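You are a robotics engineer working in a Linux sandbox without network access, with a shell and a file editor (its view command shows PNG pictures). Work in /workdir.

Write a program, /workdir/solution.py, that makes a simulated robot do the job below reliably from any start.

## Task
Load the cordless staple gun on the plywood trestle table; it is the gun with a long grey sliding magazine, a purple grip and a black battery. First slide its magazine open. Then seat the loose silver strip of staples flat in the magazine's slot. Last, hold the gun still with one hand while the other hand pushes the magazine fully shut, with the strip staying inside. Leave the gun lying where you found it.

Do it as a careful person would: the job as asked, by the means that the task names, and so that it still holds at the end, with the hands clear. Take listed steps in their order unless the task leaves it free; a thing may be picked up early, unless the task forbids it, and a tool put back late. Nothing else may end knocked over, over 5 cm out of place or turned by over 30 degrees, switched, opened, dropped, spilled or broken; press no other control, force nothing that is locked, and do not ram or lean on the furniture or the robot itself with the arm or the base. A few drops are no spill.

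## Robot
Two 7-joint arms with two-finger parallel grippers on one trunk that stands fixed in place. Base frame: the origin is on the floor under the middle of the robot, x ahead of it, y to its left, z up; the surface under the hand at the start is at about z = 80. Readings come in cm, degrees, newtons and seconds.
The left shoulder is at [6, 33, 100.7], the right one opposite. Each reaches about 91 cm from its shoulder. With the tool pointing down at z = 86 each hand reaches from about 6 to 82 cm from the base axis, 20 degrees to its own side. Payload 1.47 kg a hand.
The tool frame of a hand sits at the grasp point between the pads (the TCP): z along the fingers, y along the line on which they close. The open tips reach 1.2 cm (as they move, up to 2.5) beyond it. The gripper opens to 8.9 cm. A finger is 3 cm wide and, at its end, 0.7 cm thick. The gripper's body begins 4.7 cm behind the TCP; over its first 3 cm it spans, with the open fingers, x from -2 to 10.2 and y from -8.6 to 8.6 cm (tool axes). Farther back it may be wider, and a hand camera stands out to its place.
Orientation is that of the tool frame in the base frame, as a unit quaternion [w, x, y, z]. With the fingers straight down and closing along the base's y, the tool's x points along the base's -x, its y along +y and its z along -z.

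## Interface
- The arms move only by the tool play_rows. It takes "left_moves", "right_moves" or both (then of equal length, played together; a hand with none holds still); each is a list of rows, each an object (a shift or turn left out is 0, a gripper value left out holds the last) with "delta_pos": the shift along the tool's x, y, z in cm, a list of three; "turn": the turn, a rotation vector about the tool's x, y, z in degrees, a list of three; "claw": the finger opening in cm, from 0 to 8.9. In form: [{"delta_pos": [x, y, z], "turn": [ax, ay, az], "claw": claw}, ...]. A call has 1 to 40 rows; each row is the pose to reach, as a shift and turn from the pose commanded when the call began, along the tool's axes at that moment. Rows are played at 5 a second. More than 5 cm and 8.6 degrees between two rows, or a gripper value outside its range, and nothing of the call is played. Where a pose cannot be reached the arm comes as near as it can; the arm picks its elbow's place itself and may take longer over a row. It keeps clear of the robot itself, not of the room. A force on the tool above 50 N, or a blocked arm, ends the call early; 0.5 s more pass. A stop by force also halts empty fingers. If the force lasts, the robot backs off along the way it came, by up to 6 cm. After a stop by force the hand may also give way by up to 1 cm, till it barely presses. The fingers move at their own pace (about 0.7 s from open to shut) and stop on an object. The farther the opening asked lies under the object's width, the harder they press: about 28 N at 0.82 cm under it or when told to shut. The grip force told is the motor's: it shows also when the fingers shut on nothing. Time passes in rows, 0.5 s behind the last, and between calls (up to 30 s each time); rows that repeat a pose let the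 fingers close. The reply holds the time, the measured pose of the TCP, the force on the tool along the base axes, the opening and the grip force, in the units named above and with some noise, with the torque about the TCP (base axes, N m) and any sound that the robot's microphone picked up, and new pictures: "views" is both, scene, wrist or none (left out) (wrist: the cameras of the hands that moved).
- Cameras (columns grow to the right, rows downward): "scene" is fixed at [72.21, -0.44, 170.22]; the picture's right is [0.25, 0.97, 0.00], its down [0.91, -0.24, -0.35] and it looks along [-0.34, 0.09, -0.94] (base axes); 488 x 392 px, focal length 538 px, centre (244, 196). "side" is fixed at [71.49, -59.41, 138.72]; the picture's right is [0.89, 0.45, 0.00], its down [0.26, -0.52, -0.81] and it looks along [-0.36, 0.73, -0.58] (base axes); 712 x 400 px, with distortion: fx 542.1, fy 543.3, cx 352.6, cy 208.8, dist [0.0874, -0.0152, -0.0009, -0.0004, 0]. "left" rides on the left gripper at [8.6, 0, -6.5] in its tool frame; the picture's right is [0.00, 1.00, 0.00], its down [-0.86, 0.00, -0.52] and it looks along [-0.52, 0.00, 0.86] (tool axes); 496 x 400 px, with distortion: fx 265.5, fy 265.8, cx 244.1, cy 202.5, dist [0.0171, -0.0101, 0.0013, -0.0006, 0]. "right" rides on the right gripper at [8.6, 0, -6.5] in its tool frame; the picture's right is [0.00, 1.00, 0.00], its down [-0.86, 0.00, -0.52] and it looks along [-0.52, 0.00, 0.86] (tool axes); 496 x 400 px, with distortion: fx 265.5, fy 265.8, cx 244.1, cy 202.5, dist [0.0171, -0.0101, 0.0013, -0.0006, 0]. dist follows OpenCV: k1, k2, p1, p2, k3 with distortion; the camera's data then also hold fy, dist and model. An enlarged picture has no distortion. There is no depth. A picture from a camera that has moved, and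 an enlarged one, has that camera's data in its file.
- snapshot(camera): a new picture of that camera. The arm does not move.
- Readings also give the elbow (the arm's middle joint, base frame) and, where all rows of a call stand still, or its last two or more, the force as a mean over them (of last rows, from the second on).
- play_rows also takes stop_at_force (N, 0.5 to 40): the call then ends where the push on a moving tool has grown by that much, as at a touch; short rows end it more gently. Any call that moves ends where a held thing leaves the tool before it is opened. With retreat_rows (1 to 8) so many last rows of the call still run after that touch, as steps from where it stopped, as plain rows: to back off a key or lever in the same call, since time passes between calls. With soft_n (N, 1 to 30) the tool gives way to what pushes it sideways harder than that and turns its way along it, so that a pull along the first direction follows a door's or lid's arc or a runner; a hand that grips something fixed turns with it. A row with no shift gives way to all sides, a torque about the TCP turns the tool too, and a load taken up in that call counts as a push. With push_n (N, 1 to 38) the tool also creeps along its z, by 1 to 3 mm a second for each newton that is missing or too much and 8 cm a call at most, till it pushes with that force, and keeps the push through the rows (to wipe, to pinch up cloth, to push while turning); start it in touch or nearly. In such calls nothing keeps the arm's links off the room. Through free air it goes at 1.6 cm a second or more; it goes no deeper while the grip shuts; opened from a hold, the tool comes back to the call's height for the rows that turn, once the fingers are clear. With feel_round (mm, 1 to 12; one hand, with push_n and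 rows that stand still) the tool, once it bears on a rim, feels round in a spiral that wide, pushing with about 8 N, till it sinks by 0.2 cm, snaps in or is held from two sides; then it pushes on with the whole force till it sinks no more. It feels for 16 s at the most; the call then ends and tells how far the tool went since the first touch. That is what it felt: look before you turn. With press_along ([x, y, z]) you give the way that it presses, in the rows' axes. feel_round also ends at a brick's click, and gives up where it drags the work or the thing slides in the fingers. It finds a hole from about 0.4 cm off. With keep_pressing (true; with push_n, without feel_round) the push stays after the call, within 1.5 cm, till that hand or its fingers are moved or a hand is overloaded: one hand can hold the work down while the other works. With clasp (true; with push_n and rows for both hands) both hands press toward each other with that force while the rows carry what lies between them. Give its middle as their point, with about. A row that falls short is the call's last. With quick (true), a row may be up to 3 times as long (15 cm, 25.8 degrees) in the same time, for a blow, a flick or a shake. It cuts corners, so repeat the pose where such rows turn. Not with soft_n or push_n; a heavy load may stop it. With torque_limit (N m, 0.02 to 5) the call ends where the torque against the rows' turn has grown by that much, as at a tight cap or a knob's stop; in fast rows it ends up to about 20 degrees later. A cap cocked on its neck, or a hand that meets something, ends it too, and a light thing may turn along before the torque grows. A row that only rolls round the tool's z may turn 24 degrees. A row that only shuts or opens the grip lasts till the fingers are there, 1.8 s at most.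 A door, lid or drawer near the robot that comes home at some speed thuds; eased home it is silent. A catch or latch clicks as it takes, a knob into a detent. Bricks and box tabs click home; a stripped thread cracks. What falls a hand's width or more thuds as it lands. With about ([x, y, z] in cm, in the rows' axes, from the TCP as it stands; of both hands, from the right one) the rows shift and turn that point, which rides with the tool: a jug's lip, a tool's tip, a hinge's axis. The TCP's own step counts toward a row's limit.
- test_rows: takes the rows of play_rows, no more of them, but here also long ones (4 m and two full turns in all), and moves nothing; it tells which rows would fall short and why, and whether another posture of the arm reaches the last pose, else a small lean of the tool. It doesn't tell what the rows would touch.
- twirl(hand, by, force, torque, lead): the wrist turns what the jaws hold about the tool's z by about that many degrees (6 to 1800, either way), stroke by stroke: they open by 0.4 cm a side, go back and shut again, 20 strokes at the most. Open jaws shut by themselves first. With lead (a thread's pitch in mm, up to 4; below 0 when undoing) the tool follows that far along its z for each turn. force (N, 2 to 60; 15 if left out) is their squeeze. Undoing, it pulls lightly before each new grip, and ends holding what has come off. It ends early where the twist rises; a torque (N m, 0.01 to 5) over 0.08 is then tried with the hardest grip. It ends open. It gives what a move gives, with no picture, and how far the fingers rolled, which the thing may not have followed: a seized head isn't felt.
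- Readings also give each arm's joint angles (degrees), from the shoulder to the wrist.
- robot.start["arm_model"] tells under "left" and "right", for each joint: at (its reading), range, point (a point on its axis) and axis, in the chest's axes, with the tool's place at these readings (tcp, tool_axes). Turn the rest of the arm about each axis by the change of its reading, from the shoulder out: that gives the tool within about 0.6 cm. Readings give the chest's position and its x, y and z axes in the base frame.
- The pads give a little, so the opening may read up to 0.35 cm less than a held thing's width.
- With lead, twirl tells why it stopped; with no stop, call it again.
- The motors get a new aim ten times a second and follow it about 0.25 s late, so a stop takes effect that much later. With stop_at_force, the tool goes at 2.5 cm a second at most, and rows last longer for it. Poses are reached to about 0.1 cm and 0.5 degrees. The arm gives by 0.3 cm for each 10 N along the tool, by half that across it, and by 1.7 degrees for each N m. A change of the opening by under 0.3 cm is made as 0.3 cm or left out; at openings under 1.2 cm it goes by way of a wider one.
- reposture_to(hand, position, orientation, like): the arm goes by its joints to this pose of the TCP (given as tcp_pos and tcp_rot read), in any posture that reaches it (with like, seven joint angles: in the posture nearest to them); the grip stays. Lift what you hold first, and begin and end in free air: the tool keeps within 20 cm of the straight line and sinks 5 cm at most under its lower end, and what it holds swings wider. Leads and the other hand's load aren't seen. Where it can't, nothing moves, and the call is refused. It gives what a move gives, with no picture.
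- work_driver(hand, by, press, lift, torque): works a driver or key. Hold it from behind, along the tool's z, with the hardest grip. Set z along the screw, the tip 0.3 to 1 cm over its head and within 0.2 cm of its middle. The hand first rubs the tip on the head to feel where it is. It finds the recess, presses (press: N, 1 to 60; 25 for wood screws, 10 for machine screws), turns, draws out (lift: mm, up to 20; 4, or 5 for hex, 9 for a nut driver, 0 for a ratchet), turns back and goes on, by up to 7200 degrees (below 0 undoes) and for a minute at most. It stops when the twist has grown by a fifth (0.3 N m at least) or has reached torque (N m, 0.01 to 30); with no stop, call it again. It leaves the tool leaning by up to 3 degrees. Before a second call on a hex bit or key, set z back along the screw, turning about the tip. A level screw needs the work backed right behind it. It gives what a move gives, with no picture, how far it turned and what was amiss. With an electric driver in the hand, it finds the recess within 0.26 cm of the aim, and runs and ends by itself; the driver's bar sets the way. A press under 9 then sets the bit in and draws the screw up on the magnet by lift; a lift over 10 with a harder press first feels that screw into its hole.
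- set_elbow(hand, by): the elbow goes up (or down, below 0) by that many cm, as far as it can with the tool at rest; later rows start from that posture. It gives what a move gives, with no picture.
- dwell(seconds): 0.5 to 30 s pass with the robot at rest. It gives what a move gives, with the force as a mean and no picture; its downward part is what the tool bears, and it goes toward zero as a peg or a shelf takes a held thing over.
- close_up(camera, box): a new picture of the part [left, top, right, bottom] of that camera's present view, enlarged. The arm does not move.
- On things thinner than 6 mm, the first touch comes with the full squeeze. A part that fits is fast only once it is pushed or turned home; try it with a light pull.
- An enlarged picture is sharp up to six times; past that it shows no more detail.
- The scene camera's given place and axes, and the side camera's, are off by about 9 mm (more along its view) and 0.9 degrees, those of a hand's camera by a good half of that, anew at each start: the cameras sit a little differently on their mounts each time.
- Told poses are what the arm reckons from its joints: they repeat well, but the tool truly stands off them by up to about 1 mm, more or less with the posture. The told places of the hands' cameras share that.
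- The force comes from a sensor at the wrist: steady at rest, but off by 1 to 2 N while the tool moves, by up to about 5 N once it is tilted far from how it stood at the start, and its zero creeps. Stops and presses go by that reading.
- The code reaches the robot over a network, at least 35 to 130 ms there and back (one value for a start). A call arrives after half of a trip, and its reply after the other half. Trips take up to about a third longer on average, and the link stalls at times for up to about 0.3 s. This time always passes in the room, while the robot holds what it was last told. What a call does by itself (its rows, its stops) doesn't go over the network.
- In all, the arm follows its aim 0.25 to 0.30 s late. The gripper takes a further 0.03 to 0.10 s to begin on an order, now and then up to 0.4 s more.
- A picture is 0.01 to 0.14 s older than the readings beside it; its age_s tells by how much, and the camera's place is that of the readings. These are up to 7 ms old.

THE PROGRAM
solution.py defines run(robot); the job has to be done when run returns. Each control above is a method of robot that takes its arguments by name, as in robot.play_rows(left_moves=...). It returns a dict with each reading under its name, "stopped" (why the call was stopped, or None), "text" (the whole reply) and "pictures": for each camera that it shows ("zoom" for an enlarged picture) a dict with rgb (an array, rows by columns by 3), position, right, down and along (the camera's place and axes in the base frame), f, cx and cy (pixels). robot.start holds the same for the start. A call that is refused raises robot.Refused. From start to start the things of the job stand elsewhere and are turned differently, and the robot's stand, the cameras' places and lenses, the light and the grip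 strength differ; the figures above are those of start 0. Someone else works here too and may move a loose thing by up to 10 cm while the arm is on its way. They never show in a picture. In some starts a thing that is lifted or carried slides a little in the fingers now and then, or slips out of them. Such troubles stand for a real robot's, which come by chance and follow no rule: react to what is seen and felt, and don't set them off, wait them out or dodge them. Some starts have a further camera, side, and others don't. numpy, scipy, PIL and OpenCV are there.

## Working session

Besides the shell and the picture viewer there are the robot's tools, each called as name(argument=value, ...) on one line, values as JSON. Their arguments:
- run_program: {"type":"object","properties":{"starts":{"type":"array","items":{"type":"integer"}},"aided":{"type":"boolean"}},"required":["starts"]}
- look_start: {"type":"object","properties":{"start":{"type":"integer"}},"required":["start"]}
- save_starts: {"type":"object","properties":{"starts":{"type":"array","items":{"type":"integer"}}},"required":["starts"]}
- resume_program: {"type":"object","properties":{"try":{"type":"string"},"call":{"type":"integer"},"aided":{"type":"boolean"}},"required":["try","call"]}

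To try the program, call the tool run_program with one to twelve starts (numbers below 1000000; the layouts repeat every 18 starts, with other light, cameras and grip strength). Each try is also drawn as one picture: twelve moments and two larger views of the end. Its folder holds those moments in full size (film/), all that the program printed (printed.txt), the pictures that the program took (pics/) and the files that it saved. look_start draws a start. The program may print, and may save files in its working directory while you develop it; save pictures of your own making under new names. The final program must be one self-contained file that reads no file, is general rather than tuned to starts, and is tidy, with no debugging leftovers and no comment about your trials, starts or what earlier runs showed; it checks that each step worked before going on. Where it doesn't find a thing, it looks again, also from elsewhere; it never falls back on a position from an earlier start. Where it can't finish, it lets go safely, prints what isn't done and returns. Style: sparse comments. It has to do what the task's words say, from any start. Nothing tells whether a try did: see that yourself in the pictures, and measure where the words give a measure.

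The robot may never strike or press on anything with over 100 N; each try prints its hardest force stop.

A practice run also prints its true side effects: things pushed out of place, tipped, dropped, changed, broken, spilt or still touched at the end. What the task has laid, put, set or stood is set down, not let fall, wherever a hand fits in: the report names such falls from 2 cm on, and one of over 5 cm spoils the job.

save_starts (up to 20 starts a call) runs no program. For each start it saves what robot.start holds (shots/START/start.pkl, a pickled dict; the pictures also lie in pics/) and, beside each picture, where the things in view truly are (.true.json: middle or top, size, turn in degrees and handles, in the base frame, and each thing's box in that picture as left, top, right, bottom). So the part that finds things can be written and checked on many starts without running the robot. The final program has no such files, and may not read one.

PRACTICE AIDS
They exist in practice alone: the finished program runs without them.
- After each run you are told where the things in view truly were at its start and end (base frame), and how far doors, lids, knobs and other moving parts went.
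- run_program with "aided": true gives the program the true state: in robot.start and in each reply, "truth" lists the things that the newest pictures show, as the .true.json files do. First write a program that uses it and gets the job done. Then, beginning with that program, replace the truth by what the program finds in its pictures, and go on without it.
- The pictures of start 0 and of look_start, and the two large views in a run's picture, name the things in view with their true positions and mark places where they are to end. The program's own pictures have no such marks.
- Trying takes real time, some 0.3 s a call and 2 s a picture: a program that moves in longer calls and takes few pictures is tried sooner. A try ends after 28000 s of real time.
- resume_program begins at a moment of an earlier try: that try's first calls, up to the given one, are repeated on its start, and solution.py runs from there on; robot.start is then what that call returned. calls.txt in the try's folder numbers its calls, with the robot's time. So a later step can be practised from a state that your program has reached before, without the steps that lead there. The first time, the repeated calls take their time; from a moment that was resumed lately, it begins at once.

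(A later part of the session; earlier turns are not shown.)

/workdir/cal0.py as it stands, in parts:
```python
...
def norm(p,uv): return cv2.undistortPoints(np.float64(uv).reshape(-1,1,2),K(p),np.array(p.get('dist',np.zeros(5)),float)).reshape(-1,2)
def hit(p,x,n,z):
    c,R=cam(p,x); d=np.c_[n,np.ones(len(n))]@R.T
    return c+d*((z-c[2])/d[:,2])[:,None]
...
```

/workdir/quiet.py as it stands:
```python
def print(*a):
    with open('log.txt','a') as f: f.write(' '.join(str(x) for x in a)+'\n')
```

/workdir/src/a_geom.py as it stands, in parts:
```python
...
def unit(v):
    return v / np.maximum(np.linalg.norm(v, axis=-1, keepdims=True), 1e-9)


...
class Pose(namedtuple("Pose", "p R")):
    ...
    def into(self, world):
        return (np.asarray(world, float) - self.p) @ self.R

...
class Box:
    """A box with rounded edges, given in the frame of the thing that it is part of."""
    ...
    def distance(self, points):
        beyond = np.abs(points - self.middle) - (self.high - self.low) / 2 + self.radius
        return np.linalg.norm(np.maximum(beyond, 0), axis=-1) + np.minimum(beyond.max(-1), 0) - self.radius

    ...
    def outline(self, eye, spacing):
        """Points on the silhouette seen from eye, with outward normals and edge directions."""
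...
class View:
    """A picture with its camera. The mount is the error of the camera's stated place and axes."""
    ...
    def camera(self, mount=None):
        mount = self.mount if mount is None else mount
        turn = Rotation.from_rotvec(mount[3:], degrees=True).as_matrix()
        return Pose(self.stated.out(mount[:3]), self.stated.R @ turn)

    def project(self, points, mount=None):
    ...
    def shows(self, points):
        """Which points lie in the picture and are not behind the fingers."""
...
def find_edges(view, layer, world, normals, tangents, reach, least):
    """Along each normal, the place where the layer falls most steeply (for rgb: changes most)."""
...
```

```bash
cd /workdir; cat base.py; cat e7.py; cat quiet.py; cat tools.py; cat mont.py
```

```text
import numpy as np, cv2, pickle
from scipy.spatial.transform import Rotation as Rot

def qR(q): return Rot.from_quat([q[1],q[2],q[3],q[0]]).as_matrix()
DOWN=np.array([[-1.,0,0],[0,1,0],[0,0,-1]])
def Rz(a): return Rot.from_euler('z',a,degrees=True).as_matrix()
def Ry(a): return Rot.from_euler('y',a,degrees=True).as_matrix()
def Rx(a): return Rot.from_euler('x',a,degrees=True).as_matrix()

class Arms:
    def __init__(s,robot):
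        s.r=robot; s.last=robot.start; s.cmd={}; s.quiet=False
        for h in('left','right'): s.sync(h)
    def pose(s,h): return np.array(s.last[h+'_tcp_pos']),qR(s.last[h+'_tcp_rot'])
    def sync(s,h): s.cmd[h]=s.pose(h)
    def T(s):
        return {t['name']+('#top' if 'top' in t else ''):t for t in s.last['truth']}
    def force(s,h): return np.array(s.last[h+'_wrist_force'])
    def move(s,h,p=None,R=None,claw=None,step=4.0,hold=0,**kw):
        p0,R0=s.cmd[h]
        p=p0 if p is None else np.array(p,float); R=R0 if R is None else R
        d=R0.T@(p-p0); rv=Rot.from_matrix(R0.T@R).as_rotvec(degrees=True)
        n=int(max(1,np.ceil(np.linalg.norm(d)/step),np.ceil(np.linalg.norm(rv)/8)))
        rows=[]
        for i in list(range(1,n+1))+[n]*hold:
            row={'delta_pos':(d*i/n).tolist(),'turn':(rv*i/n).tolist()}
            if claw is not None: row['claw']=float(claw)
            rows.append(row)
        s.last=s.r.play_rows(**{h+'_moves':rows},**kw)
        s.cmd[h]=(p,R)
        if s.last['stopped'] or 'out of reach' in s.last['text']: s.sync(h)
        l=s.last
        if not s.quiet or l['stopped']: print(h,'t',l['t'],'to',np.round(p,2),'at',l[h+'_tcp_pos'],'F',l[h+'_wrist_force'],'gap',l[h+'_finger_gap'],l[h+'_gripper_force'],'stop',bool(l['stopped']), [x[:160] for x in l['text'].split('\n') if not x.startswith(('left_','right_','chest','t:')) and 'joints allow' not in x])
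        return l
    def snap(s,cam,name=None,box=None):
        l=s.r.snapshot(camera=cam) if box is None else s.r.close_up(camera=cam,box=box)
        p=l['pictures'][cam if box is None else 'zoom']
        if cam in('left','right'): p['tool']=s.pose(cam); p['gap']=s.last[cam+'_finger_gap']
        if name: 
            pickle.dump(p,open(name+'.pkl','wb')); cv2.imwrite(name+'.png',p['rgb'][...,::-1])
        return p
def run(robot):
    A=Arms(robot); A.quiet=True; D=[]; K={}
    def T():
        K.update(A.T()); return K
    def shot(name,cam='left',box=None):
        p=A.snap(cam,None,box); p['name']=name; p['truth']=A.T(); p['cam']=cam
        p['tool']=A.pose('left'); p['gap']=A.last['left_finger_gap']; D.append(p)
    yawnow={'left':0,'right':0}
    def go(h,p,yaw=None,tilt=0,**k):
        y0=yawnow[h]; yaw=y0 if yaw is None else yaw
        p0=A.cmd[h][0]; n=int(np.ceil(abs(yaw-y0)/100)) or 1
        for i in range(1,n+1):
            l=A.move(h,p0+(np.array(p)-p0)*i/n,Rz(y0+(yaw-y0)*i/n)@DOWN@Ry(tilt),**k)
            if 'out of reach' in l['text']: print('REACH',h,p,yaw,l[h+'_tcp_pos'],[x for x in l['text'].split('\n') if 'reach' in x])
        yawnow[h]=yaw; return l
    def say(n):
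        l=A.last; t=T(); print(n,'F',l['left_wrist_force'],l['right_wrist_force'],'gap',l['left_finger_gap'],l['right_finger_gap'],'mag',t['staple gun magazine']['now'],t['staple gun']['centre'],t['staple gun']['yaw'],'strip',t['staple strip']['centre'],t['staple strip']['yaw'],t['staple strip']['tilt'],[x for x in l['text'].split('\n') if 'ound' in x or 'click' in x])
    g=np.array(T()['staple gun magazine#top']['top'])*[1,1,0]+[0,0,80]
    say('start')
    go('right',[35,-38,105],-180)
    go('left',g+[-7,2,18],0,hold=1); shot('g0')
    go('left',g+[-6,4,17],90,hold=1); shot('g90')
    go('left',g+[-9,3,17],180,hold=1); shot('g180')
    go('left',g+[0,6.2,12],180,claw=3.5,hold=1); shot('tab')
    go('right',g+[-4.2,-9.45,13],claw=8); go('right',g+[-4.2,-9.45,3.4],step=2,hold=1)
    A.move('right',claw=4,hold=2); say('held')
    go('left',g+[0,6.2,7.3],step=2); A.move('left',claw=1.5,hold=1); say('caged')
    go('left',g+[0,8,7.3],step=.4); say('catch')
    go('left',g+[0,16,7.3],step=1.5)
    go('left',g+[0,19,7.3],step=.2,stop_at_force=6); say('open'); print(A.pose('left')[0]-g)
    A.move('left',claw=3.5,hold=1); go('left',g+[0,17,13])
    A.move('right',claw=8,hold=1); go('right',g+[-4.2,-9.45,13]); go('right',[35,-38,105])
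    go('left',[48,15,104],180,hold=1); shot('survey180')
    go('left',[48,22,104],90,hold=1); shot('survey90'); shot('scene','scene')
    say('survey')
    for k in range(3):
        s=T()['staple strip']; yaw=(s['yaw']+10)%180-10; u=np.array([np.cos(np.radians(yaw)),np.sin(np.radians(yaw)),0])
        c=np.array(s['centre'])*[1,1,0]+[0,0,80]
        go('left',c+u*0+[0,0,12],yaw,claw=3,hold=1); shot('near')
        if np.linalg.norm(np.array(T()['staple strip']['centre'])-s['centre'])<.3: break
        say('moved')
    go('left',c+u*2.6+[0,0,5],step=2.5,hold=1); shot('low')
    go('left',c+u*2.6+[0,0,2],step=.2,stop_at_force=3); print('touch',A.pose('left')[0][2])
    A.move('left',A.pose('left')[0]+[0,0,.05],hold=1); shot('around')
    A.move('left',claw=0,hold=2); say('grip')
    go('left',c+u*2.6+[0,0,9.2],step=2); shot('held')
    go('left',g+[0,13.6,9.2],90); shot('held2'); say('carried')
    th=-17; R=Rz(90)@DOWN@Ry(th)
    tip=g+[0,11+2.6,4.3+.45]
    go('left',tip-R[:,2]*2.52+[0,0,2.5],90,th,hold=1); shot('tilted'); say('tilted')
    go('left',tip-R[:,2]*2.52+[0,0,.6],90,th,step=1)
    go('left',tip-R[:,2]*2.52+[0,0,-.6],90,th,step=.15,stop_at_force=2.5); say('down'); print(A.pose('left')[0]-(tip-R[:,2]*2.52),A.T()['staple strip'])
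    A.move('left',claw=2.2,hold=2); say('released')
    go('left',g+[0,14,12],90,claw=5,hold=1); shot('seated')
    go('left',g+[-3,11,12],180,hold=1); shot('seated180')
    go('right',g+[-4.2,-9.45,13],claw=8); go('right',g+[-4.2,-9.45,3.4],step=2,hold=1)
    A.move('right',claw=4,hold=2); say('held')
    go('left',g+[0,17.2,12],claw=3.5); go('left',g+[0,17.2,7.3],step=2); A.move('left',claw=1.5,hold=1)
    go('left',g+[0,8,7.3],step=1.2); say('nearly')
    go('left',g+[0,5,7.3],step=.15,stop_at_force=15); say('shut'); print(A.pose('left')[0]-g)
    A.move('left',claw=3.5,hold=1); go('left',g+[0,6.2,13])
    A.move('right',claw=8,hold=1); go('right',g+[-4.2,-9.45,13]); go('right',[35,-38,105])
    go('left',g+[-5,2,14],180,claw=8.9,hold=1); shot('end'); say('end')
    pickle.dump(D,open('data.pkl','wb'))
def print(*a):
    with open('log.txt','a') as f: f.write(' '.join(str(x) for x in a)+'\n')
import json,glob,pickle,numpy as np
def truth(s):
    T={}
    for f in glob.glob(f'shots/{s}/pics/*.true.json'):
        for t in json.load(open(f))['things']:
            k=t['name']+('#top' if 'top' in t else '')
            T.setdefault(k,t)
    return T
def start(s): return pickle.load(open(f'shots/{s}/start.pkl','rb'))
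import sys
from PIL import Image
out=sys.argv[1]; cols=int(sys.argv[2]); sc=float(sys.argv[3]); fs=sys.argv[4:]
ims=[Image.open(f).convert('RGB') for f in fs]
ims=[i.resize((int(i.width*sc),int(i.height*sc)),Image.LANCZOS) for i in ims]
w=max(i.width for i in ims);h=max(i.height for i in ims)
W=Image.new('RGB',(w*cols,h*((len(ims)+cols-1)//cols)))
for k,i in enumerate(ims): W.paste(i,(w*(k%cols),h*(k//cols)))
W.save(out)
```

```bash
cd /workdir; cat fitmodel.py; cat model0.py; cat model.json; cat cal0.py
```

```text
exec(open('src/a_geom.py').read())
import pickle,glob,json,sys,os
from model0 import M
O=np.array([52.9,-7.5,80])
COL={'housing':'grey','handle':'grey','collar':'purple','battery':'grey','catch':'yellow','trigger':'yellow','strut':'grey','rail':'grey','tab':'yellow','tray':'grey','nose':'grey','safety':'grey'}
M['nose']=[51,56.85,-17.7,-16.3,81.5,83.7,.05];M['safety']=[54.6,58,-18.5,-17.9,82,83.2,.05];M['strut']=[43,51.5,-1.6,.4,80.8,82.3,.2];M['rail'][3]=.4
P={k:np.array(v,float)-np.r_[np.repeat(O,2),0] for k,v in M.items()}
if os.path.exists('model.json'): P={k:np.array(v) for k,v in json.load(open('model.json')).items()}
def boxes(P): return {k:Box(v[0:2],v[2:4],v[4:6],v[6],COL[k]) for k,v in P.items()}
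runs=[]
V=[pickle.load(open(f,'rb')) for f in sorted(glob.glob('runs/003_start0/v*.pkl'))]
m=np.load('x0.npy');m[3:]=np.degrees(m[3:])
runs.append((m,[View(p,m,Pose(*p['tool']),8.88) for p in V],Pose(O,np.eye(3))))
for f in sorted(glob.glob('runs/0[01][09]_start*/data.pkl')):
    D=pickle.load(open(f,'rb'));m=np.zeros(6)
    t=D[0]['truth']['staple gun magazine#top']['top']
    runs.append((m,[View(p,m,Pose(*p['tool']),p['gap']) for p in D if p['name'] in('g0','g90','g180','tab')],Pose(np.array([t[0],t[1],80.]),np.eye(3))))
def measure(v,g,B,reach,names):
    eye=g.into(v.camera().p);out=[]
    for k in names:
        b=B[k]; pts,n,t=b.outline(eye,.5)
        ok=v.shows(g.out(pts))
        for k2,o in B.items():
            if k2!=k:
                s=np.linspace(0,9,46)[:,None,None]; d=unit(eye-pts)
                ok&=o.distance(pts+s*d).min(0)>.1
                if b.colour=='grey' : ok&=o.distance(pts-s*d).min(0)>.2
        if b.colour=='grey': ok&=pts[:,2]>.3
        if not ok.any(): continue
        pts,n,t=pts[ok],n[ok],t[ok]
        a,q,good=find_edges(v,b.colour,g.out(pts),n@g.R.T,t@g.R.T,reach,.05)
        out.append((k,pts[good],n[good],a[good],q[good]))
    return out
def mounts(reach,names):
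    B=boxes(P)
    for m,vs,g in runs:
        E=[(v,measure(v,g,B,reach,names)) for v in vs]
        E=[(v,[np.concatenate([e[i] for e in es]) for i in (1,3,4)]) for v,es in E if es]
        f=lambda x:np.concatenate([np.sum((v.project(g.out(e[0]),x)-e[2])*e[1],1) for v,e in E]+[x/.4*.5])
        r=least_squares(f,m,loss='cauchy',f_scale=max(.5,reach/5));m[:]=r.x
    return np.median(abs(r.fun))
if __name__=='__main__':
  for reach in (14,8,4): print(mounts(reach,['collar','catch','trigger','tab']))
  for it,reach in enumerate((6,5,4,3,3,3,3)):
    B=boxes(P); R={k:[] for k in P}
    for m,vs,g in runs:
        for v in vs:
            for k,pts,n,a,q in measure(v,g,B,reach,list(P)):
                p0=v.project(g.out(pts)); sc=np.sum((v.project(g.out(pts+.01*n))-p0)*a,1)/.01
                e=np.sum((q-p0)*a,1)/sc
                J=np.c_[np.stack([np.minimum(n,0),np.maximum(n,0)],-1).reshape(-1,6),1-abs(n).sum(1)]
                R[k].append(np.c_[J,e])
    for k in P:
        A=np.concatenate(R[k])
        r=least_squares(lambda x:np.r_[A[:,:7]@x-A[:,7],x*.3],np.zeros(7),loss='cauchy',f_scale=.05)
        P[k]=P[k]+r.x; P[k][6]=np.clip(P[k][6],0,min(P[k][1::2][:3]-P[k][0:6:2])/2-.01)
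        if it==6: print(k,np.round(P[k],2).tolist(),len(A),round(np.median(abs(r.fun)),3))
    mounts(3,['collar','catch','trigger','tab','housing','handle','strut','rail','battery'])
  print(np.round([r[0] for r in runs],2))
  json.dump({k:v.tolist() for k,v in P.items()},open('model.json','w'))
import numpy as np
# base coords at start 0: x0,x1,y0,y1,z0,z1,r
M={'housing':[37.55,51.6,-19.75,-14.15,80,85.2,1.4],
'handle':[39.2,43.0,-15.5,-.5,80.8,84.4,1.3],
'collar':[38.6,43.6,-2.05,.55,80.1,85.1,.6],
'battery':[38.6,43.6,.55,6.3,80.1,85.1,.6],
'catch':[39.9,42.3,3,5.8,85,85.6,.15],
'trigger':[43.4,44.6,-13.3,-10.7,81.6,82.8,.3],
'strut':[43,51.5,-1.9,0,80.6,82.3,.2],
'rail':[51.1,54.7,-15,.2,80.5,82.3,.2],
'tray':[51.5,54.3,-12.9,-2.1,82.4,84.3,0],
'tab':[51.3,54.5,-1.8,-.8,82.6,86.1,.25],
'nose':[51,56,-17.9,-16.1,81.2,84,.05],
'safety':[54.5,56.9,-18.5,-17.9,82,83.2,.05]}
{"housing": [-15.388314285022435, -0.8900254195496516, -12.387722903909191, -6.738549953114623, -0.0048986512509063595, 5.2879702330272815, 1.8805672457181184], "handle": [-13.895392919308998, -9.92734781979287, -8.0, 7.0, -1.4912102417342308, 4.032624448056201, 1.9740225497580643], "collar": [-14.318294899530356, -9.335145304474842, 5.507048459794004, 8.03788108547695, 0.18515293544177078, 5.192353094143666, 0.670996085664735], "battery": [-14.149457231124018, -9.76986894725339, 7.13114306808435, 13.445848120571563, 3.8526082114471714, 4.836341841965649, 0.0], "catch": [-12.943835461854194, -10.72843344582413, 10.676759711868424, 13.289969564203725, 4.983213124890813, 5.7040385524165265, 0.22925453971825296], "trigger": [-9.460603587068523, -8.360781763459071, -5.789478866843274, -3.263613774409569, 1.6206915507068287, 3.0787954012653382, 0.22907900503851955], "strut": [-9.899999999999999, -1.7629325819594612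, 6.005270758258762, 8.025686620922048, -0.05314597417406752, 2.540656356399582, 1.0002079313316432], "rail": [-1.5107135806154834, 1.7638385261780778, -7.481755871607798, 7.933220414054452, 1.7802149903371882, 2.2469559729673336, 0.2233704913150727], "tray": [-1.4108226704882874, 1.5201812716263556, -5.521772838361922, 5.64769053234746, 2.4000000000000057, 4.556498941279019, 0.2115801772374649], "tab": [-1.5783086319996982, 1.6233037291271946, 5.701384499218237, 6.718656130098182, 2.4394927047428876, 5.7386123723312465, 0.2663127989654613], "nose": [-1.8999999999999986, 3.830780147143675, -10.27684560709768, -8.40297312688045, 3.150562722635949, 3.606789366707397, 0.21811332203572387], "safety": [1.7649467394788467, 5.064205302897663, -11.040347875615414, -10.46615987516769, 2.0, 3.5124134400398126, 0.27709400022386155]}import pickle,glob,numpy as np,cv2,sys
from scipy.optimize import least_squares
from scipy.spatial.transform import Rotation as Rot
V=[pickle.load(open(f,'rb')) for f in sorted(glob.glob('runs/003_start0/v*.pkl'))]
def K(p): return np.array([[p['f'],0,p['cx']],[0,p.get('fy',p['f']),p['cy']],[0,0,1]])
def cam(p,x):
    R=np.array([p['right'],p['down'],p['along']]).T
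    return p['position']+R@x[:3], R@Rot.from_rotvec(x[3:6]).as_matrix()
def norm(p,uv): return cv2.undistortPoints(np.float64(uv).reshape(-1,1,2),K(p),np.array(p.get('dist',np.zeros(5)),float)).reshape(-1,2)
def hit(p,x,n,z):
    c,R=cam(p,x); d=np.c_[n,np.ones(len(n))]@R.T
    return c+d*((z-c[2])/d[:,2])[:,None]
def proj(p,x,P):
    c,R=cam(p,x); q=(np.atleast_2d(P)-c)@R
    return cv2.projectPoints(q.reshape(-1,1,3),np.zeros(3),np.zeros(3),K(p),np.array(p.get('dist',np.zeros(5)),float))[0].reshape(-1,2)
def ortho(p,x,z,x0,x1,y0,y1,s):
    X,Y=np.meshgrid(np.arange(x0,x1,1/s),np.arange(y0,y1,1/s),indexing='ij')
    uv=proj(p,x,np.c_[X.ravel(),Y.ravel(),np.full(X.size,z)]).astype(np.float32).reshape(*X.shape,2)
    return cv2.remap(p['rgb'],uv[...,0],uv[...,1],cv2.INTER_CUBIC)
if __name__=='__main__':
    sift=cv2.SIFT_create(contrastThreshold=0.01)
    F=[]
    for p in V:
        g=cv2.cvtColor(p['rgb'],cv2.COLOR_RGB2GRAY)
        k,d=sift.detectAndCompute(cv2.resize(g,None,fx=2,fy=2,interpolation=cv2.INTER_CUBIC),None)
        uv=(np.array([a.pt for a in k])+.5)/2-.5
        F.append((norm(p,uv),d))
    M=[]
    x=np.zeros(6)
    def tri(i,j,a,b,x):
        c1,R1=cam(V[i],x);c2,R2=cam(V[j],x)
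        d1=np.c_[a,np.ones(len(a))]@R1.T;d2=np.c_[b,np.ones(len(a))]@R2.T
        n=np.cross(d1,d2); nn=np.linalg.norm(n,axis=1)
        e=n@(c2-c1)/nn
        t=np.sum(np.cross(c2-c1,d2)*n,1)/nn**2
        return e,c1+d1*t[:,None],t
    for i in range(len(V)):
        for j in range(i):
            m=[a for a,b in cv2.BFMatcher().knnMatch(F[i][1],F[j][1],k=2) if a.distance<.7*b.distance]
            if not m: continue
            a=F[i][0][[q.queryIdx for q in m]];b=F[j][0][[q.trainIdx for q in m]]
            e,P,t=tri(i,j,a,b,x)
            ok=(abs(e)<1.5)&(P[:,2]>77)&(P[:,2]<87)
            if ok.sum()>3: M.append((i,j,a[ok],b[ok]))
    print(sum(len(m[2]) for m in M))
    def res(x): return np.concatenate([tri(i,j,a,b,x)[0] for i,j,a,b in M])
    for fs in (.3,.1,.03):
        r=least_squares(res,x,loss='cauchy',f_scale=fs);x=r.x
        print(x[:3],np.degrees(x[3:]),np.median(abs(r.fun)))
    z=np.concatenate([tri(i,j,a,b,x)[1][abs(tri(i,j,a,b,x)[0])<.05,2] for i,j,a,b in M])
    h,e=np.histogram(z,np.arange(78,87,.1)); print([(round(a+.05,2),int(b)) for a,b in zip(e,h) if b>5])
    np.save('x0.npy',x)
```

```bash
cd /workdir; cat > dump.py <<'E'
import pickle,sys,cv2,numpy as np
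D=pickle.load(open(sys.argv[1],'rb'))
ims=[]
for p in D:
    im=cv2.resize(p['rgb'],(496,400))[...,::-1].copy(); cv2.putText(im,p['name'],(5,20),0,.7,(0,0,255),2); ims.append(im)
while len(ims)%4: ims.append(ims[0]*0)
cv2.imwrite(sys.argv[2],np.vstack([np.hstack(ims[i:i+4]) for i in range(0,len(ims),4)]))
E
python dump.py runs/010_start1/data.pkl pics/d1.png
```

```text
(no output)
```

View /workdir/pics/d1.png

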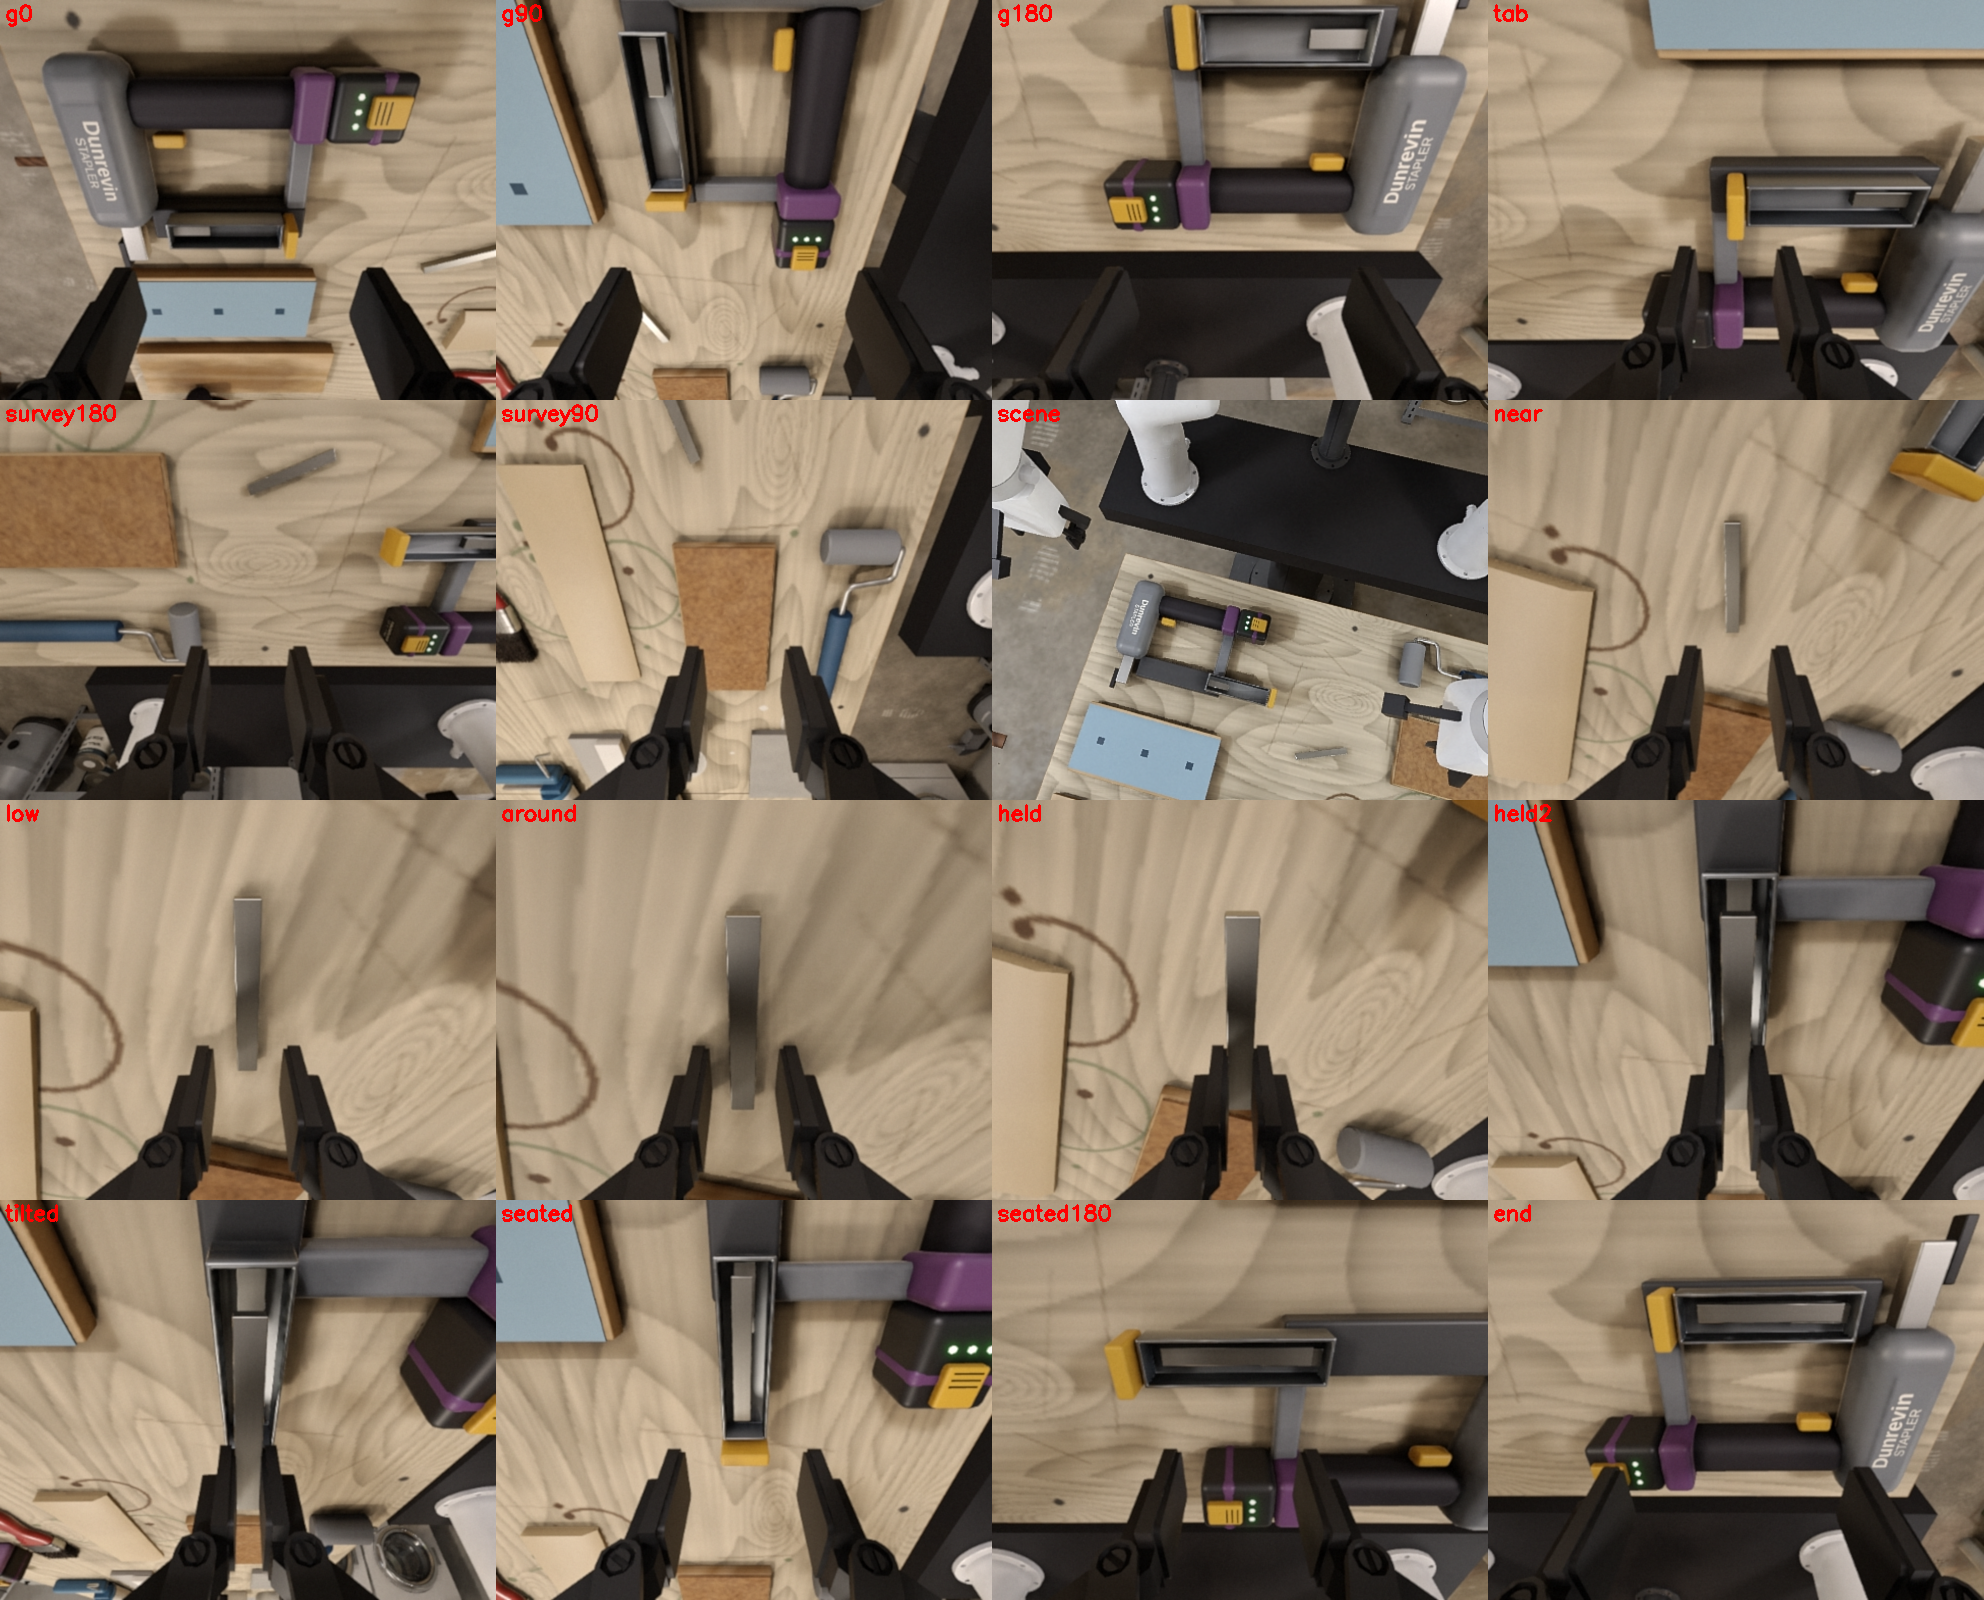

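```bash
cd /workdir; cat > cal1.py <<'E'
import pickle,glob,numpy as np,cv2,sys,os
from scipy.optimize import least_squares
from cal0 import norm,hit
sift=cv2.SIFT_create(contrastThreshold=0.008)
def calib(V,z=80.):
    F=[]
    for p in V:
        g=cv2.cvtColor(p['rgb'],cv2.COLOR_RGB2GRAY)
        k,d=sift.detectAndCompute(cv2.resize(g,None,fx=2,fy=2,interpolation=cv2.INTER_CUBIC),None)
        uv=(np.array([a.pt for a in k])+.5)/2-.5-.125
        c=cv2.blur(p['rgb'],(9,9))[uv[:,1].astype(int),uv[:,0].astype(int)].astype(float)
        ok=(c[:,1]>100)&(c[:,2]<.95*c[:,0])&(c[:,2]>.6*c[:,0])
        F.append((norm(p,uv[ok]),d[ok]))
    M=[];x=np.zeros(6)
    for i in range(len(V)):
        for j in range(i):
            m=[a for a,b in cv2.BFMatcher().knnMatch(F[i][1],F[j][1],k=2) if a.distance<.75*b.distance]
            if not m: continue
            a=F[i][0][[q.queryIdx for q in m]];b=F[j][0][[q.trainIdx for q in m]]
            ok=np.linalg.norm(hit(V[i],x,a,z)-hit(V[j],x,b,z),axis=1)<3
            if ok.sum()>3: M.append((i,j,a[ok],b[ok]))
    res=lambda x:np.concatenate([(hit(V[i],x,a,z)-hit(V[j],x,b,z))[:,:2].ravel() for i,j,a,b in M])
    for fs in (.5,.15,.04):
        r=least_squares(res,x,loss='cauchy',f_scale=fs);x=r.x
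    return np.r_[x[:3],np.degrees(x[3:])],len(r.fun)//2,np.median(abs(r.fun))
if __name__=='__main__':
    out={}
    V=[pickle.load(open(f,'rb')) for f in sorted(glob.glob('runs/003_start0/v*.pkl'))]
    m,n,e=calib(V);out['runs/003_start0']=m;print(np.round(m,2),n,e)
    for f in sorted(glob.glob('runs/0[01][09]_start*/data.pkl')):
        D=[p for p in pickle.load(open(f,'rb')) if p['cam']=='left']
        m,n,e=calib(D);out[os.path.dirname(f)]=m;print(f,np.round(m,2),n,round(e,3))
    pickle.dump(out,open('mounts.pkl','wb'))
E
time python cal1.py; python dump.py runs/010_start3/data.pkl pics/d3.png; cat runs/010_start3/log.txt | cut -c1-260
```

```text
[ 0.28  0.18  0.33  0.2  -0.13  0.18] 2266 0.07749751248106307
runs/009_start5/data.pkl [-0.11  0.37  0.2   0.11 -0.72  0.27] 2047 0.07
runs/010_start1/data.pkl [-0.16 -0.29 -0.22 -0.16  0.03  0.1 ] 4017 0.041
runs/010_start10/data.pkl [ 0.06 -0.42 -0.47 -0.12  0.36 -0.09] 1811 0.073
runs/010_start12/data.pkl [-0.53 -0.13 -0.42 -0.14  0.38 -0.45] 3776 0.049
runs/010_start13/data.pkl [ 0.26  0.06  0.55  0.16 -0.23 -0.15] 2773 0.05
runs/010_start15/data.pkl [-0.38  0.   -0.66  0.12  0.87  0.  ] 3843 0.048
runs/010_start2/data.pkl [ 0.2   0.14 -0.11  0.44 -0.2   0.31] 4013 0.044
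runs/010_start3/data.pkl [-0.36  0.06 -0.81 -0.34  0.7  -0.48] 2398 0.061
runs/010_start6/data.pkl [ 0.11 -0.03 -0.76  0.14 -0.08 -0.03] 2727 0.053
runs/010_start7/data.pkl [ 0.02  0.37 -0.65  0.34 -0.19  0.23] 2573 0.058
runs/010_start8/data.pkl [-0.17  0.73 -0.61  0.28 -0.03  0.02] 3533 0.042
start F [0.0, 0.0, 0.0] [0.0, 0.0, 0.0] gap 8.88 8.88 mag 0.0 [47.2, -9.6, 82.6] -180.0 strip [33.7, 8.1, 80.4] 105.0 0 []
held F [0.0, 0.1, -0.1] [0.1, -0.4, 0.3] gap 3.48 5.6 mag 0.0 [47.1, -9.6, 82.6] -180.0 strip [33.7, 8.1, 80.4] 105.0 0 []
caged F [0.0, 0.0, 0.0] [-1.3, -0.5, -0.2] gap 1.48 5.6 mag 0.0 [47.1, -9.6, 82.6] -180.0 strip [33.7, 8.1, 80.4] 105.0 0 []
catch F [0.6, -1.3, -0.2] [-1.2, 1.6, -0.2] gap 1.52 5.6 mag 1.35 [47.1, -9.5, 82.6] -180.0 strip [33.7, 8.1, 80.4] 105.0 0 []
left t 33.8 to [52.9 11.5 87.3] at [52.86, 10.2, 87.29] F [-0.1, -1.3, -0.1] gap 1.52 0.7 stop True ["stopped in row 13 (left hand): the force on the tool changed by as much as was asked; the commanded pose now lies on the row's line, as far along as the tool 
open F [-0.1, -1.3, -0.1] [-0.5, 2.1, 0.6] gap 1.52 5.6 mag 11.0 [47.1, -9.5, 82.6] -179.0 strip [33.7, 8.1, 80.4] 105.0 0 []
[-0.04 17.7   7.29]
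survey F [0.2, -0.1, 0.5] [0.1, -0.5, 0.2] gap 3.52 7.96 mag 11.0 [47.1, -9.5, 82.6] -179.0 strip [33.7, 8.1, 80.4] 105.0 0 []
left t 53.8 to [33.03 10.61 82.  ] at [33.1, 10.69, 82.52] F [-0.4, 0.2, 0.8] gap 3.0 0.1 stop True ["stopped in row 15 (left hand): the force on the tool changed by as much as was asked; the commanded pose now lies on the row's line, as far along as the tool 
touch 82.52
grip F [-0.4, -0.1, 2.7] [-0.2, -0.2, -0.2] gap 1.12 7.96 mag 11.0 [47.1, -9.5, 82.6] -179.0 strip [33.8, 8.1, 80.4] 105.0 0 []
left t 58.2 to [33.03 10.61 89.2 ] at [33.02, 10.62, 89.18] F [-0.2, -0.2, -0.4] gap 0.0 21.8 stop True ['stopped in row 4 (left hand): the held thing left the tool; the commanded pose is now the measured one']
carried F [0.0, -0.5, 0.1] [0.1, -0.4, 0.2] gap 0.0 8.0 mag 11.0 [47.1, -9.5, 82.6] -179.0 strip [37.5, 9.8, 80.4] 95.0 180 []
tilted F [0.1, 0.1, -0.1] [0.0, -0.1, 0.2] gap 0.0 7.96 mag 11.0 [47.1, -9.5, 82.6] -179.0 strip [37.5, 9.8, 80.4] 95.0 180 []
down F [0.0, -0.1, -0.1] [-0.1, -0.2, 0.4] gap 0.0 7.96 mag 11.0 [47.1, -9.5, 82.6] -179.0 strip [37.5, 9.8, 80.4] 95.0 180 []
[-0.02       -0.0332233  -0.69988799] {'name': 'staple strip', 'centre': [37.5, 9.8, 80.4], 'size': [9.0, 1.1, 0.8], 'yaw': 95.0, 'tilt': 180, 'foot_top_z': [80.0, 80.8]}
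released F [-0.3, -0.5, -2.6] [0.0, -0.2, 0.4] gap 2.24 7.96 mag 11.0 [47.1, -9.5, 82.6] -180.0 strip [37.5, 9.8, 80.4] 95.0 180 []
held F [0.2, 0.1, 0.0] [1.6, -2.5, 0.1] gap 5.01 5.6 mag 10.99 [47.3, -9.6, 82.6] 180.0 strip [37.5, 9.8, 80.4] 95.0 180 []
nearly F [0.5, 1.8, -0.2] [-0.9, 0.0, 0.3] gap 1.52 5.6 mag 1.87 [47.1, -9.5, 82.6] -180.0 strip [37.5, 9.8, 80.4] 95.0 180 []
shut F [0.8, 9.9, 0.6] [-1.8, -5.8, 0.0] gap 1.68 5.6 mag -0.0 [47.2, -9.8, 82.6] 180.0 strip [37.5, 9.8, 80.4] 95.0 180 ['heard: click']
[0.23 5.69 7.23]
end F [0.0, 0.1, 0.0] [-0.5, -0.3, -0.1] gap 8.88 7.96 mag 0.0 [47.2, -9.6, 82.6] -179.0 strip [37.5, 9.8, 80.4] 95.0 180 []
real	2m0.364s
user	3m40.022s
sys	0m2.418s
```

View /workdir/pics/d3.png

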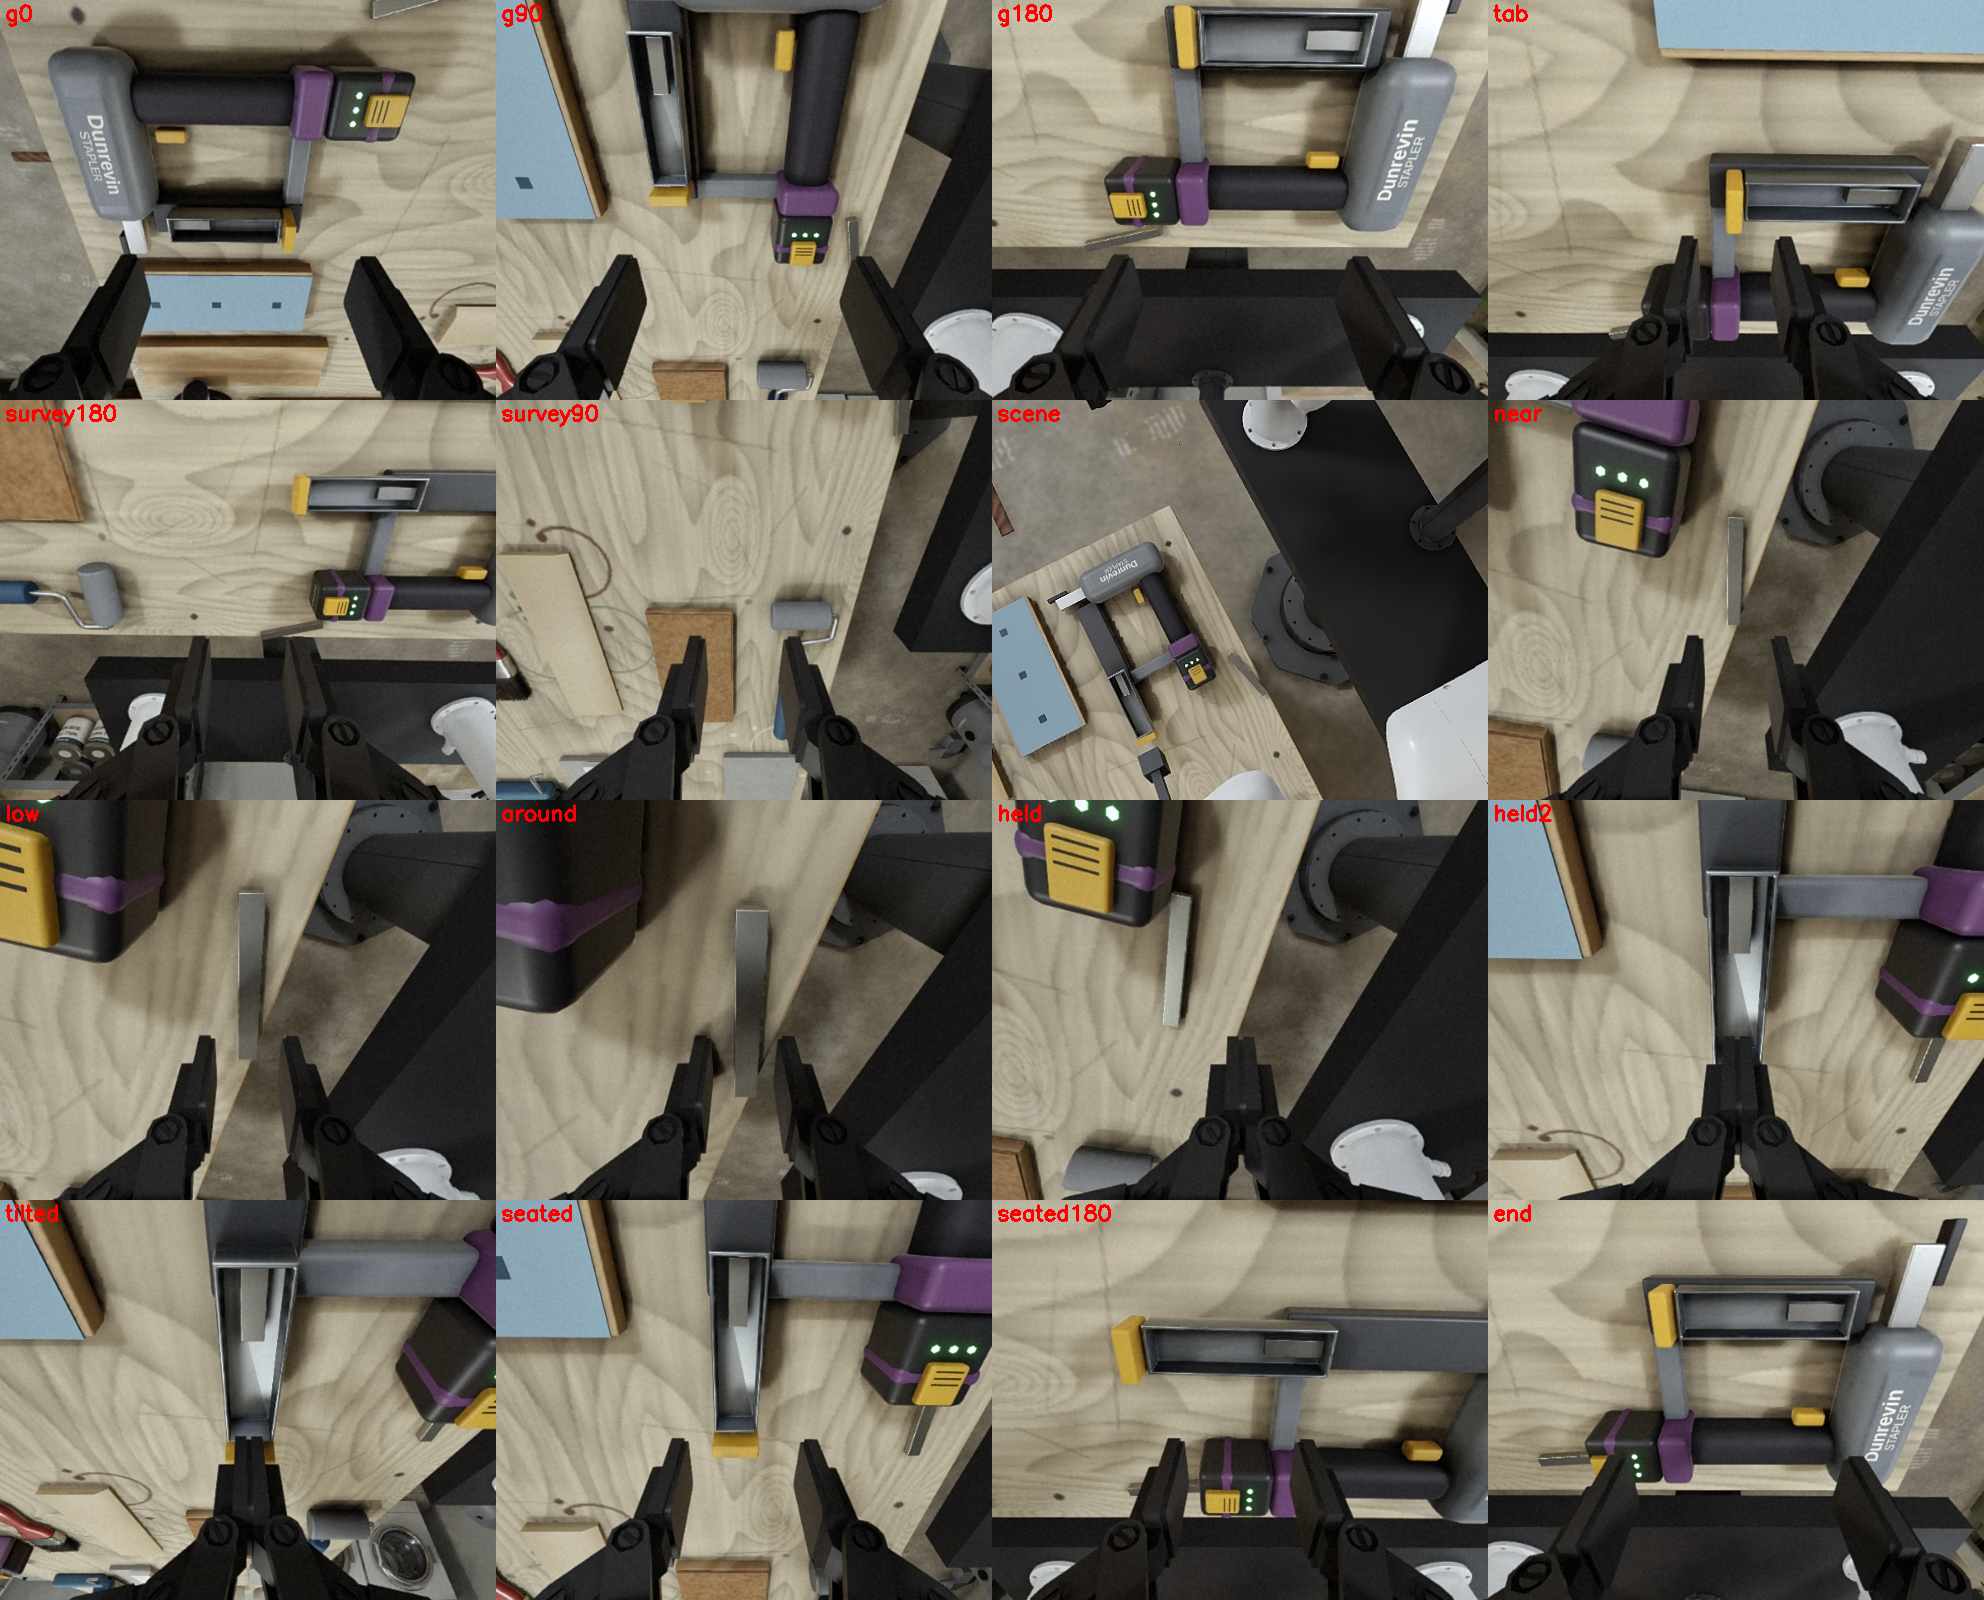

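```bash
cd /workdir; cat > fitmodel2.py <<'E'
exec(open('src/a_geom.py').read())
import pickle,glob,json,sys,os
MO=pickle.load(open('mounts.pkl','rb'))
COL={'housing':'grey','handle':'grey','collar':'purple','battery':'grey','catch':'yellow','trigger':'yellow','strut':'grey','rail':'grey','tab':'yellow','tray':'grey','nose':'grey','safety':'grey'}
P=dict(housing=[-15.35,-1.3,-12.3,-6.7,0,5.2,1.8],handle=[-13.7,-9.9,-8,7,.8,4.4,1.5],collar=[-14.3,-9.3,5.5,8.05,.1,5.1,.6],battery=[-14.3,-9.3,8.05,13.8,.1,5.1,.6],catch=[-12.95,-10.7,10.65,13.3,5,5.6,.2],trigger=[-9.5,-8.35,-5.8,-3.25,1.6,2.9,.25],strut=[-9.9,-1.4,6,8,.8,2.4,.2],rail=[-1.8,1.8,-7.5,7.9,.5,2.3,.2],tray=[-1.4,1.4,-5.4,5.4,2.4,4.3,0],tab=[-1.6,1.6,5.7,6.7,2.5,5.75,.25],nose=[-1.9,3.9,-10.2,-8.6,1.5,3.7,0],safety=[1.7,5.1,-11,-10.4,2,3.3,0])
P={k:np.array(v,float) for k,v in P.items()}
def boxes(P): return {k:Box(v[0:2],v[2:4],v[4:6],v[6],COL[k]) for k,v in P.items()}
runs=[]
V=[pickle.load(open(f,'rb')) for f in sorted(glob.glob('runs/003_start0/v*.pkl'))]
m=MO['runs/003_start0']
runs.append((m,[View(p,m,Pose(*p['tool']),8.88) for p in V],Pose(np.array([52.9,-7.5,80]),np.eye(3))))
for f in sorted(glob.glob('runs/0[01][09]_start*/data.pkl')):
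    D=pickle.load(open(f,'rb'));m=MO[os.path.dirname(f)]
    t=D[0]['truth']['staple gun magazine#top']['top']
    runs.append((m,[View(p,m,Pose(*p['tool']),p['gap']) for p in D if p['name'] in('g0','g90','g180','tab')],Pose(np.array([t[0],t[1],80.]),np.eye(3))))
def measure(v,g,B,reach,names):
    eye=g.into(v.camera().p);out=[]
    for k in names:
        b=B[k]; pts,n,t=b.outline(eye,.5)
        ok=v.shows(g.out(pts))
        for k2,o in B.items():
            if k2!=k:
                s=np.linspace(0,9,46)[:,None,None]; d=unit(eye-pts)
                ok&=o.distance(pts+s*d).min(0)>.1
                if b.colour=='grey' : ok&=o.distance(pts-s*d).min(0)>.2
        if b.colour=='grey': ok&=pts[:,2]>.3
        if not ok.any(): continue
        pts,n,t=pts[ok],n[ok],t[ok]
        a,q,good=find_edges(v,b.colour,g.out(pts),n@g.R.T,t@g.R.T,reach,.05)
        out.append((k,pts[good],n[good],a[good],q[good]))
    return out
names=['collar','catch','trigger','tab','housing']
for it,reach in enumerate((5,4,3,3)):
    B=boxes(P); R={k:[] for k in names}
    for m,vs,g in runs:
        for v in vs:
            for k,pts,n,a,q in measure(v,g,B,reach,names):
                p0=v.project(g.out(pts)); sc=np.sum((v.project(g.out(pts+.01*n))-p0)*a,1)/.01
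                e=np.sum((q-p0)*a,1)/sc
                J=np.c_[np.stack([np.minimum(n,0),np.maximum(n,0)],-1).reshape(-1,6),1-abs(n).sum(1)]
                R[k].append(np.c_[J,e])
    for k in names:
        A=np.concatenate(R[k])
        r=least_squares(lambda x:np.r_[A[:,:7]@x-A[:,7],x*.3],np.zeros(7),loss='cauchy',f_scale=.05)
        P[k]=P[k]+r.x; P[k][6]=np.clip(P[k][6],0,min(P[k][1::2][:3]-P[k][0:6:2])/2-.01)
        if it==3: print(k,np.round(P[k],2).tolist(),len(A),round(np.median(abs(r.fun)),3))
E
time python fitmodel2.py
```

```text
collar [-14.28, -9.32, 5.51, 8.0, 0.37, 5.11, 0.63] 617 0.049
catch [-12.91, -10.69, 10.6, 13.23, 4.92, 5.69, 0.3] 771 0.045
trigger [-9.44, -8.36, -5.73, -3.23, 1.57, 2.98, 0.19] 815 0.048
tab [-1.64, 1.6, 5.69, 6.72, 2.38, 5.63, 0.33] 1120 0.045
housing [-15.35, -0.81, -12.38, -6.67, -0.27, 5.3, 2.19] 1213 0.05
real	0m4.594s
user	0m4.269s
sys	0m0.477s
```

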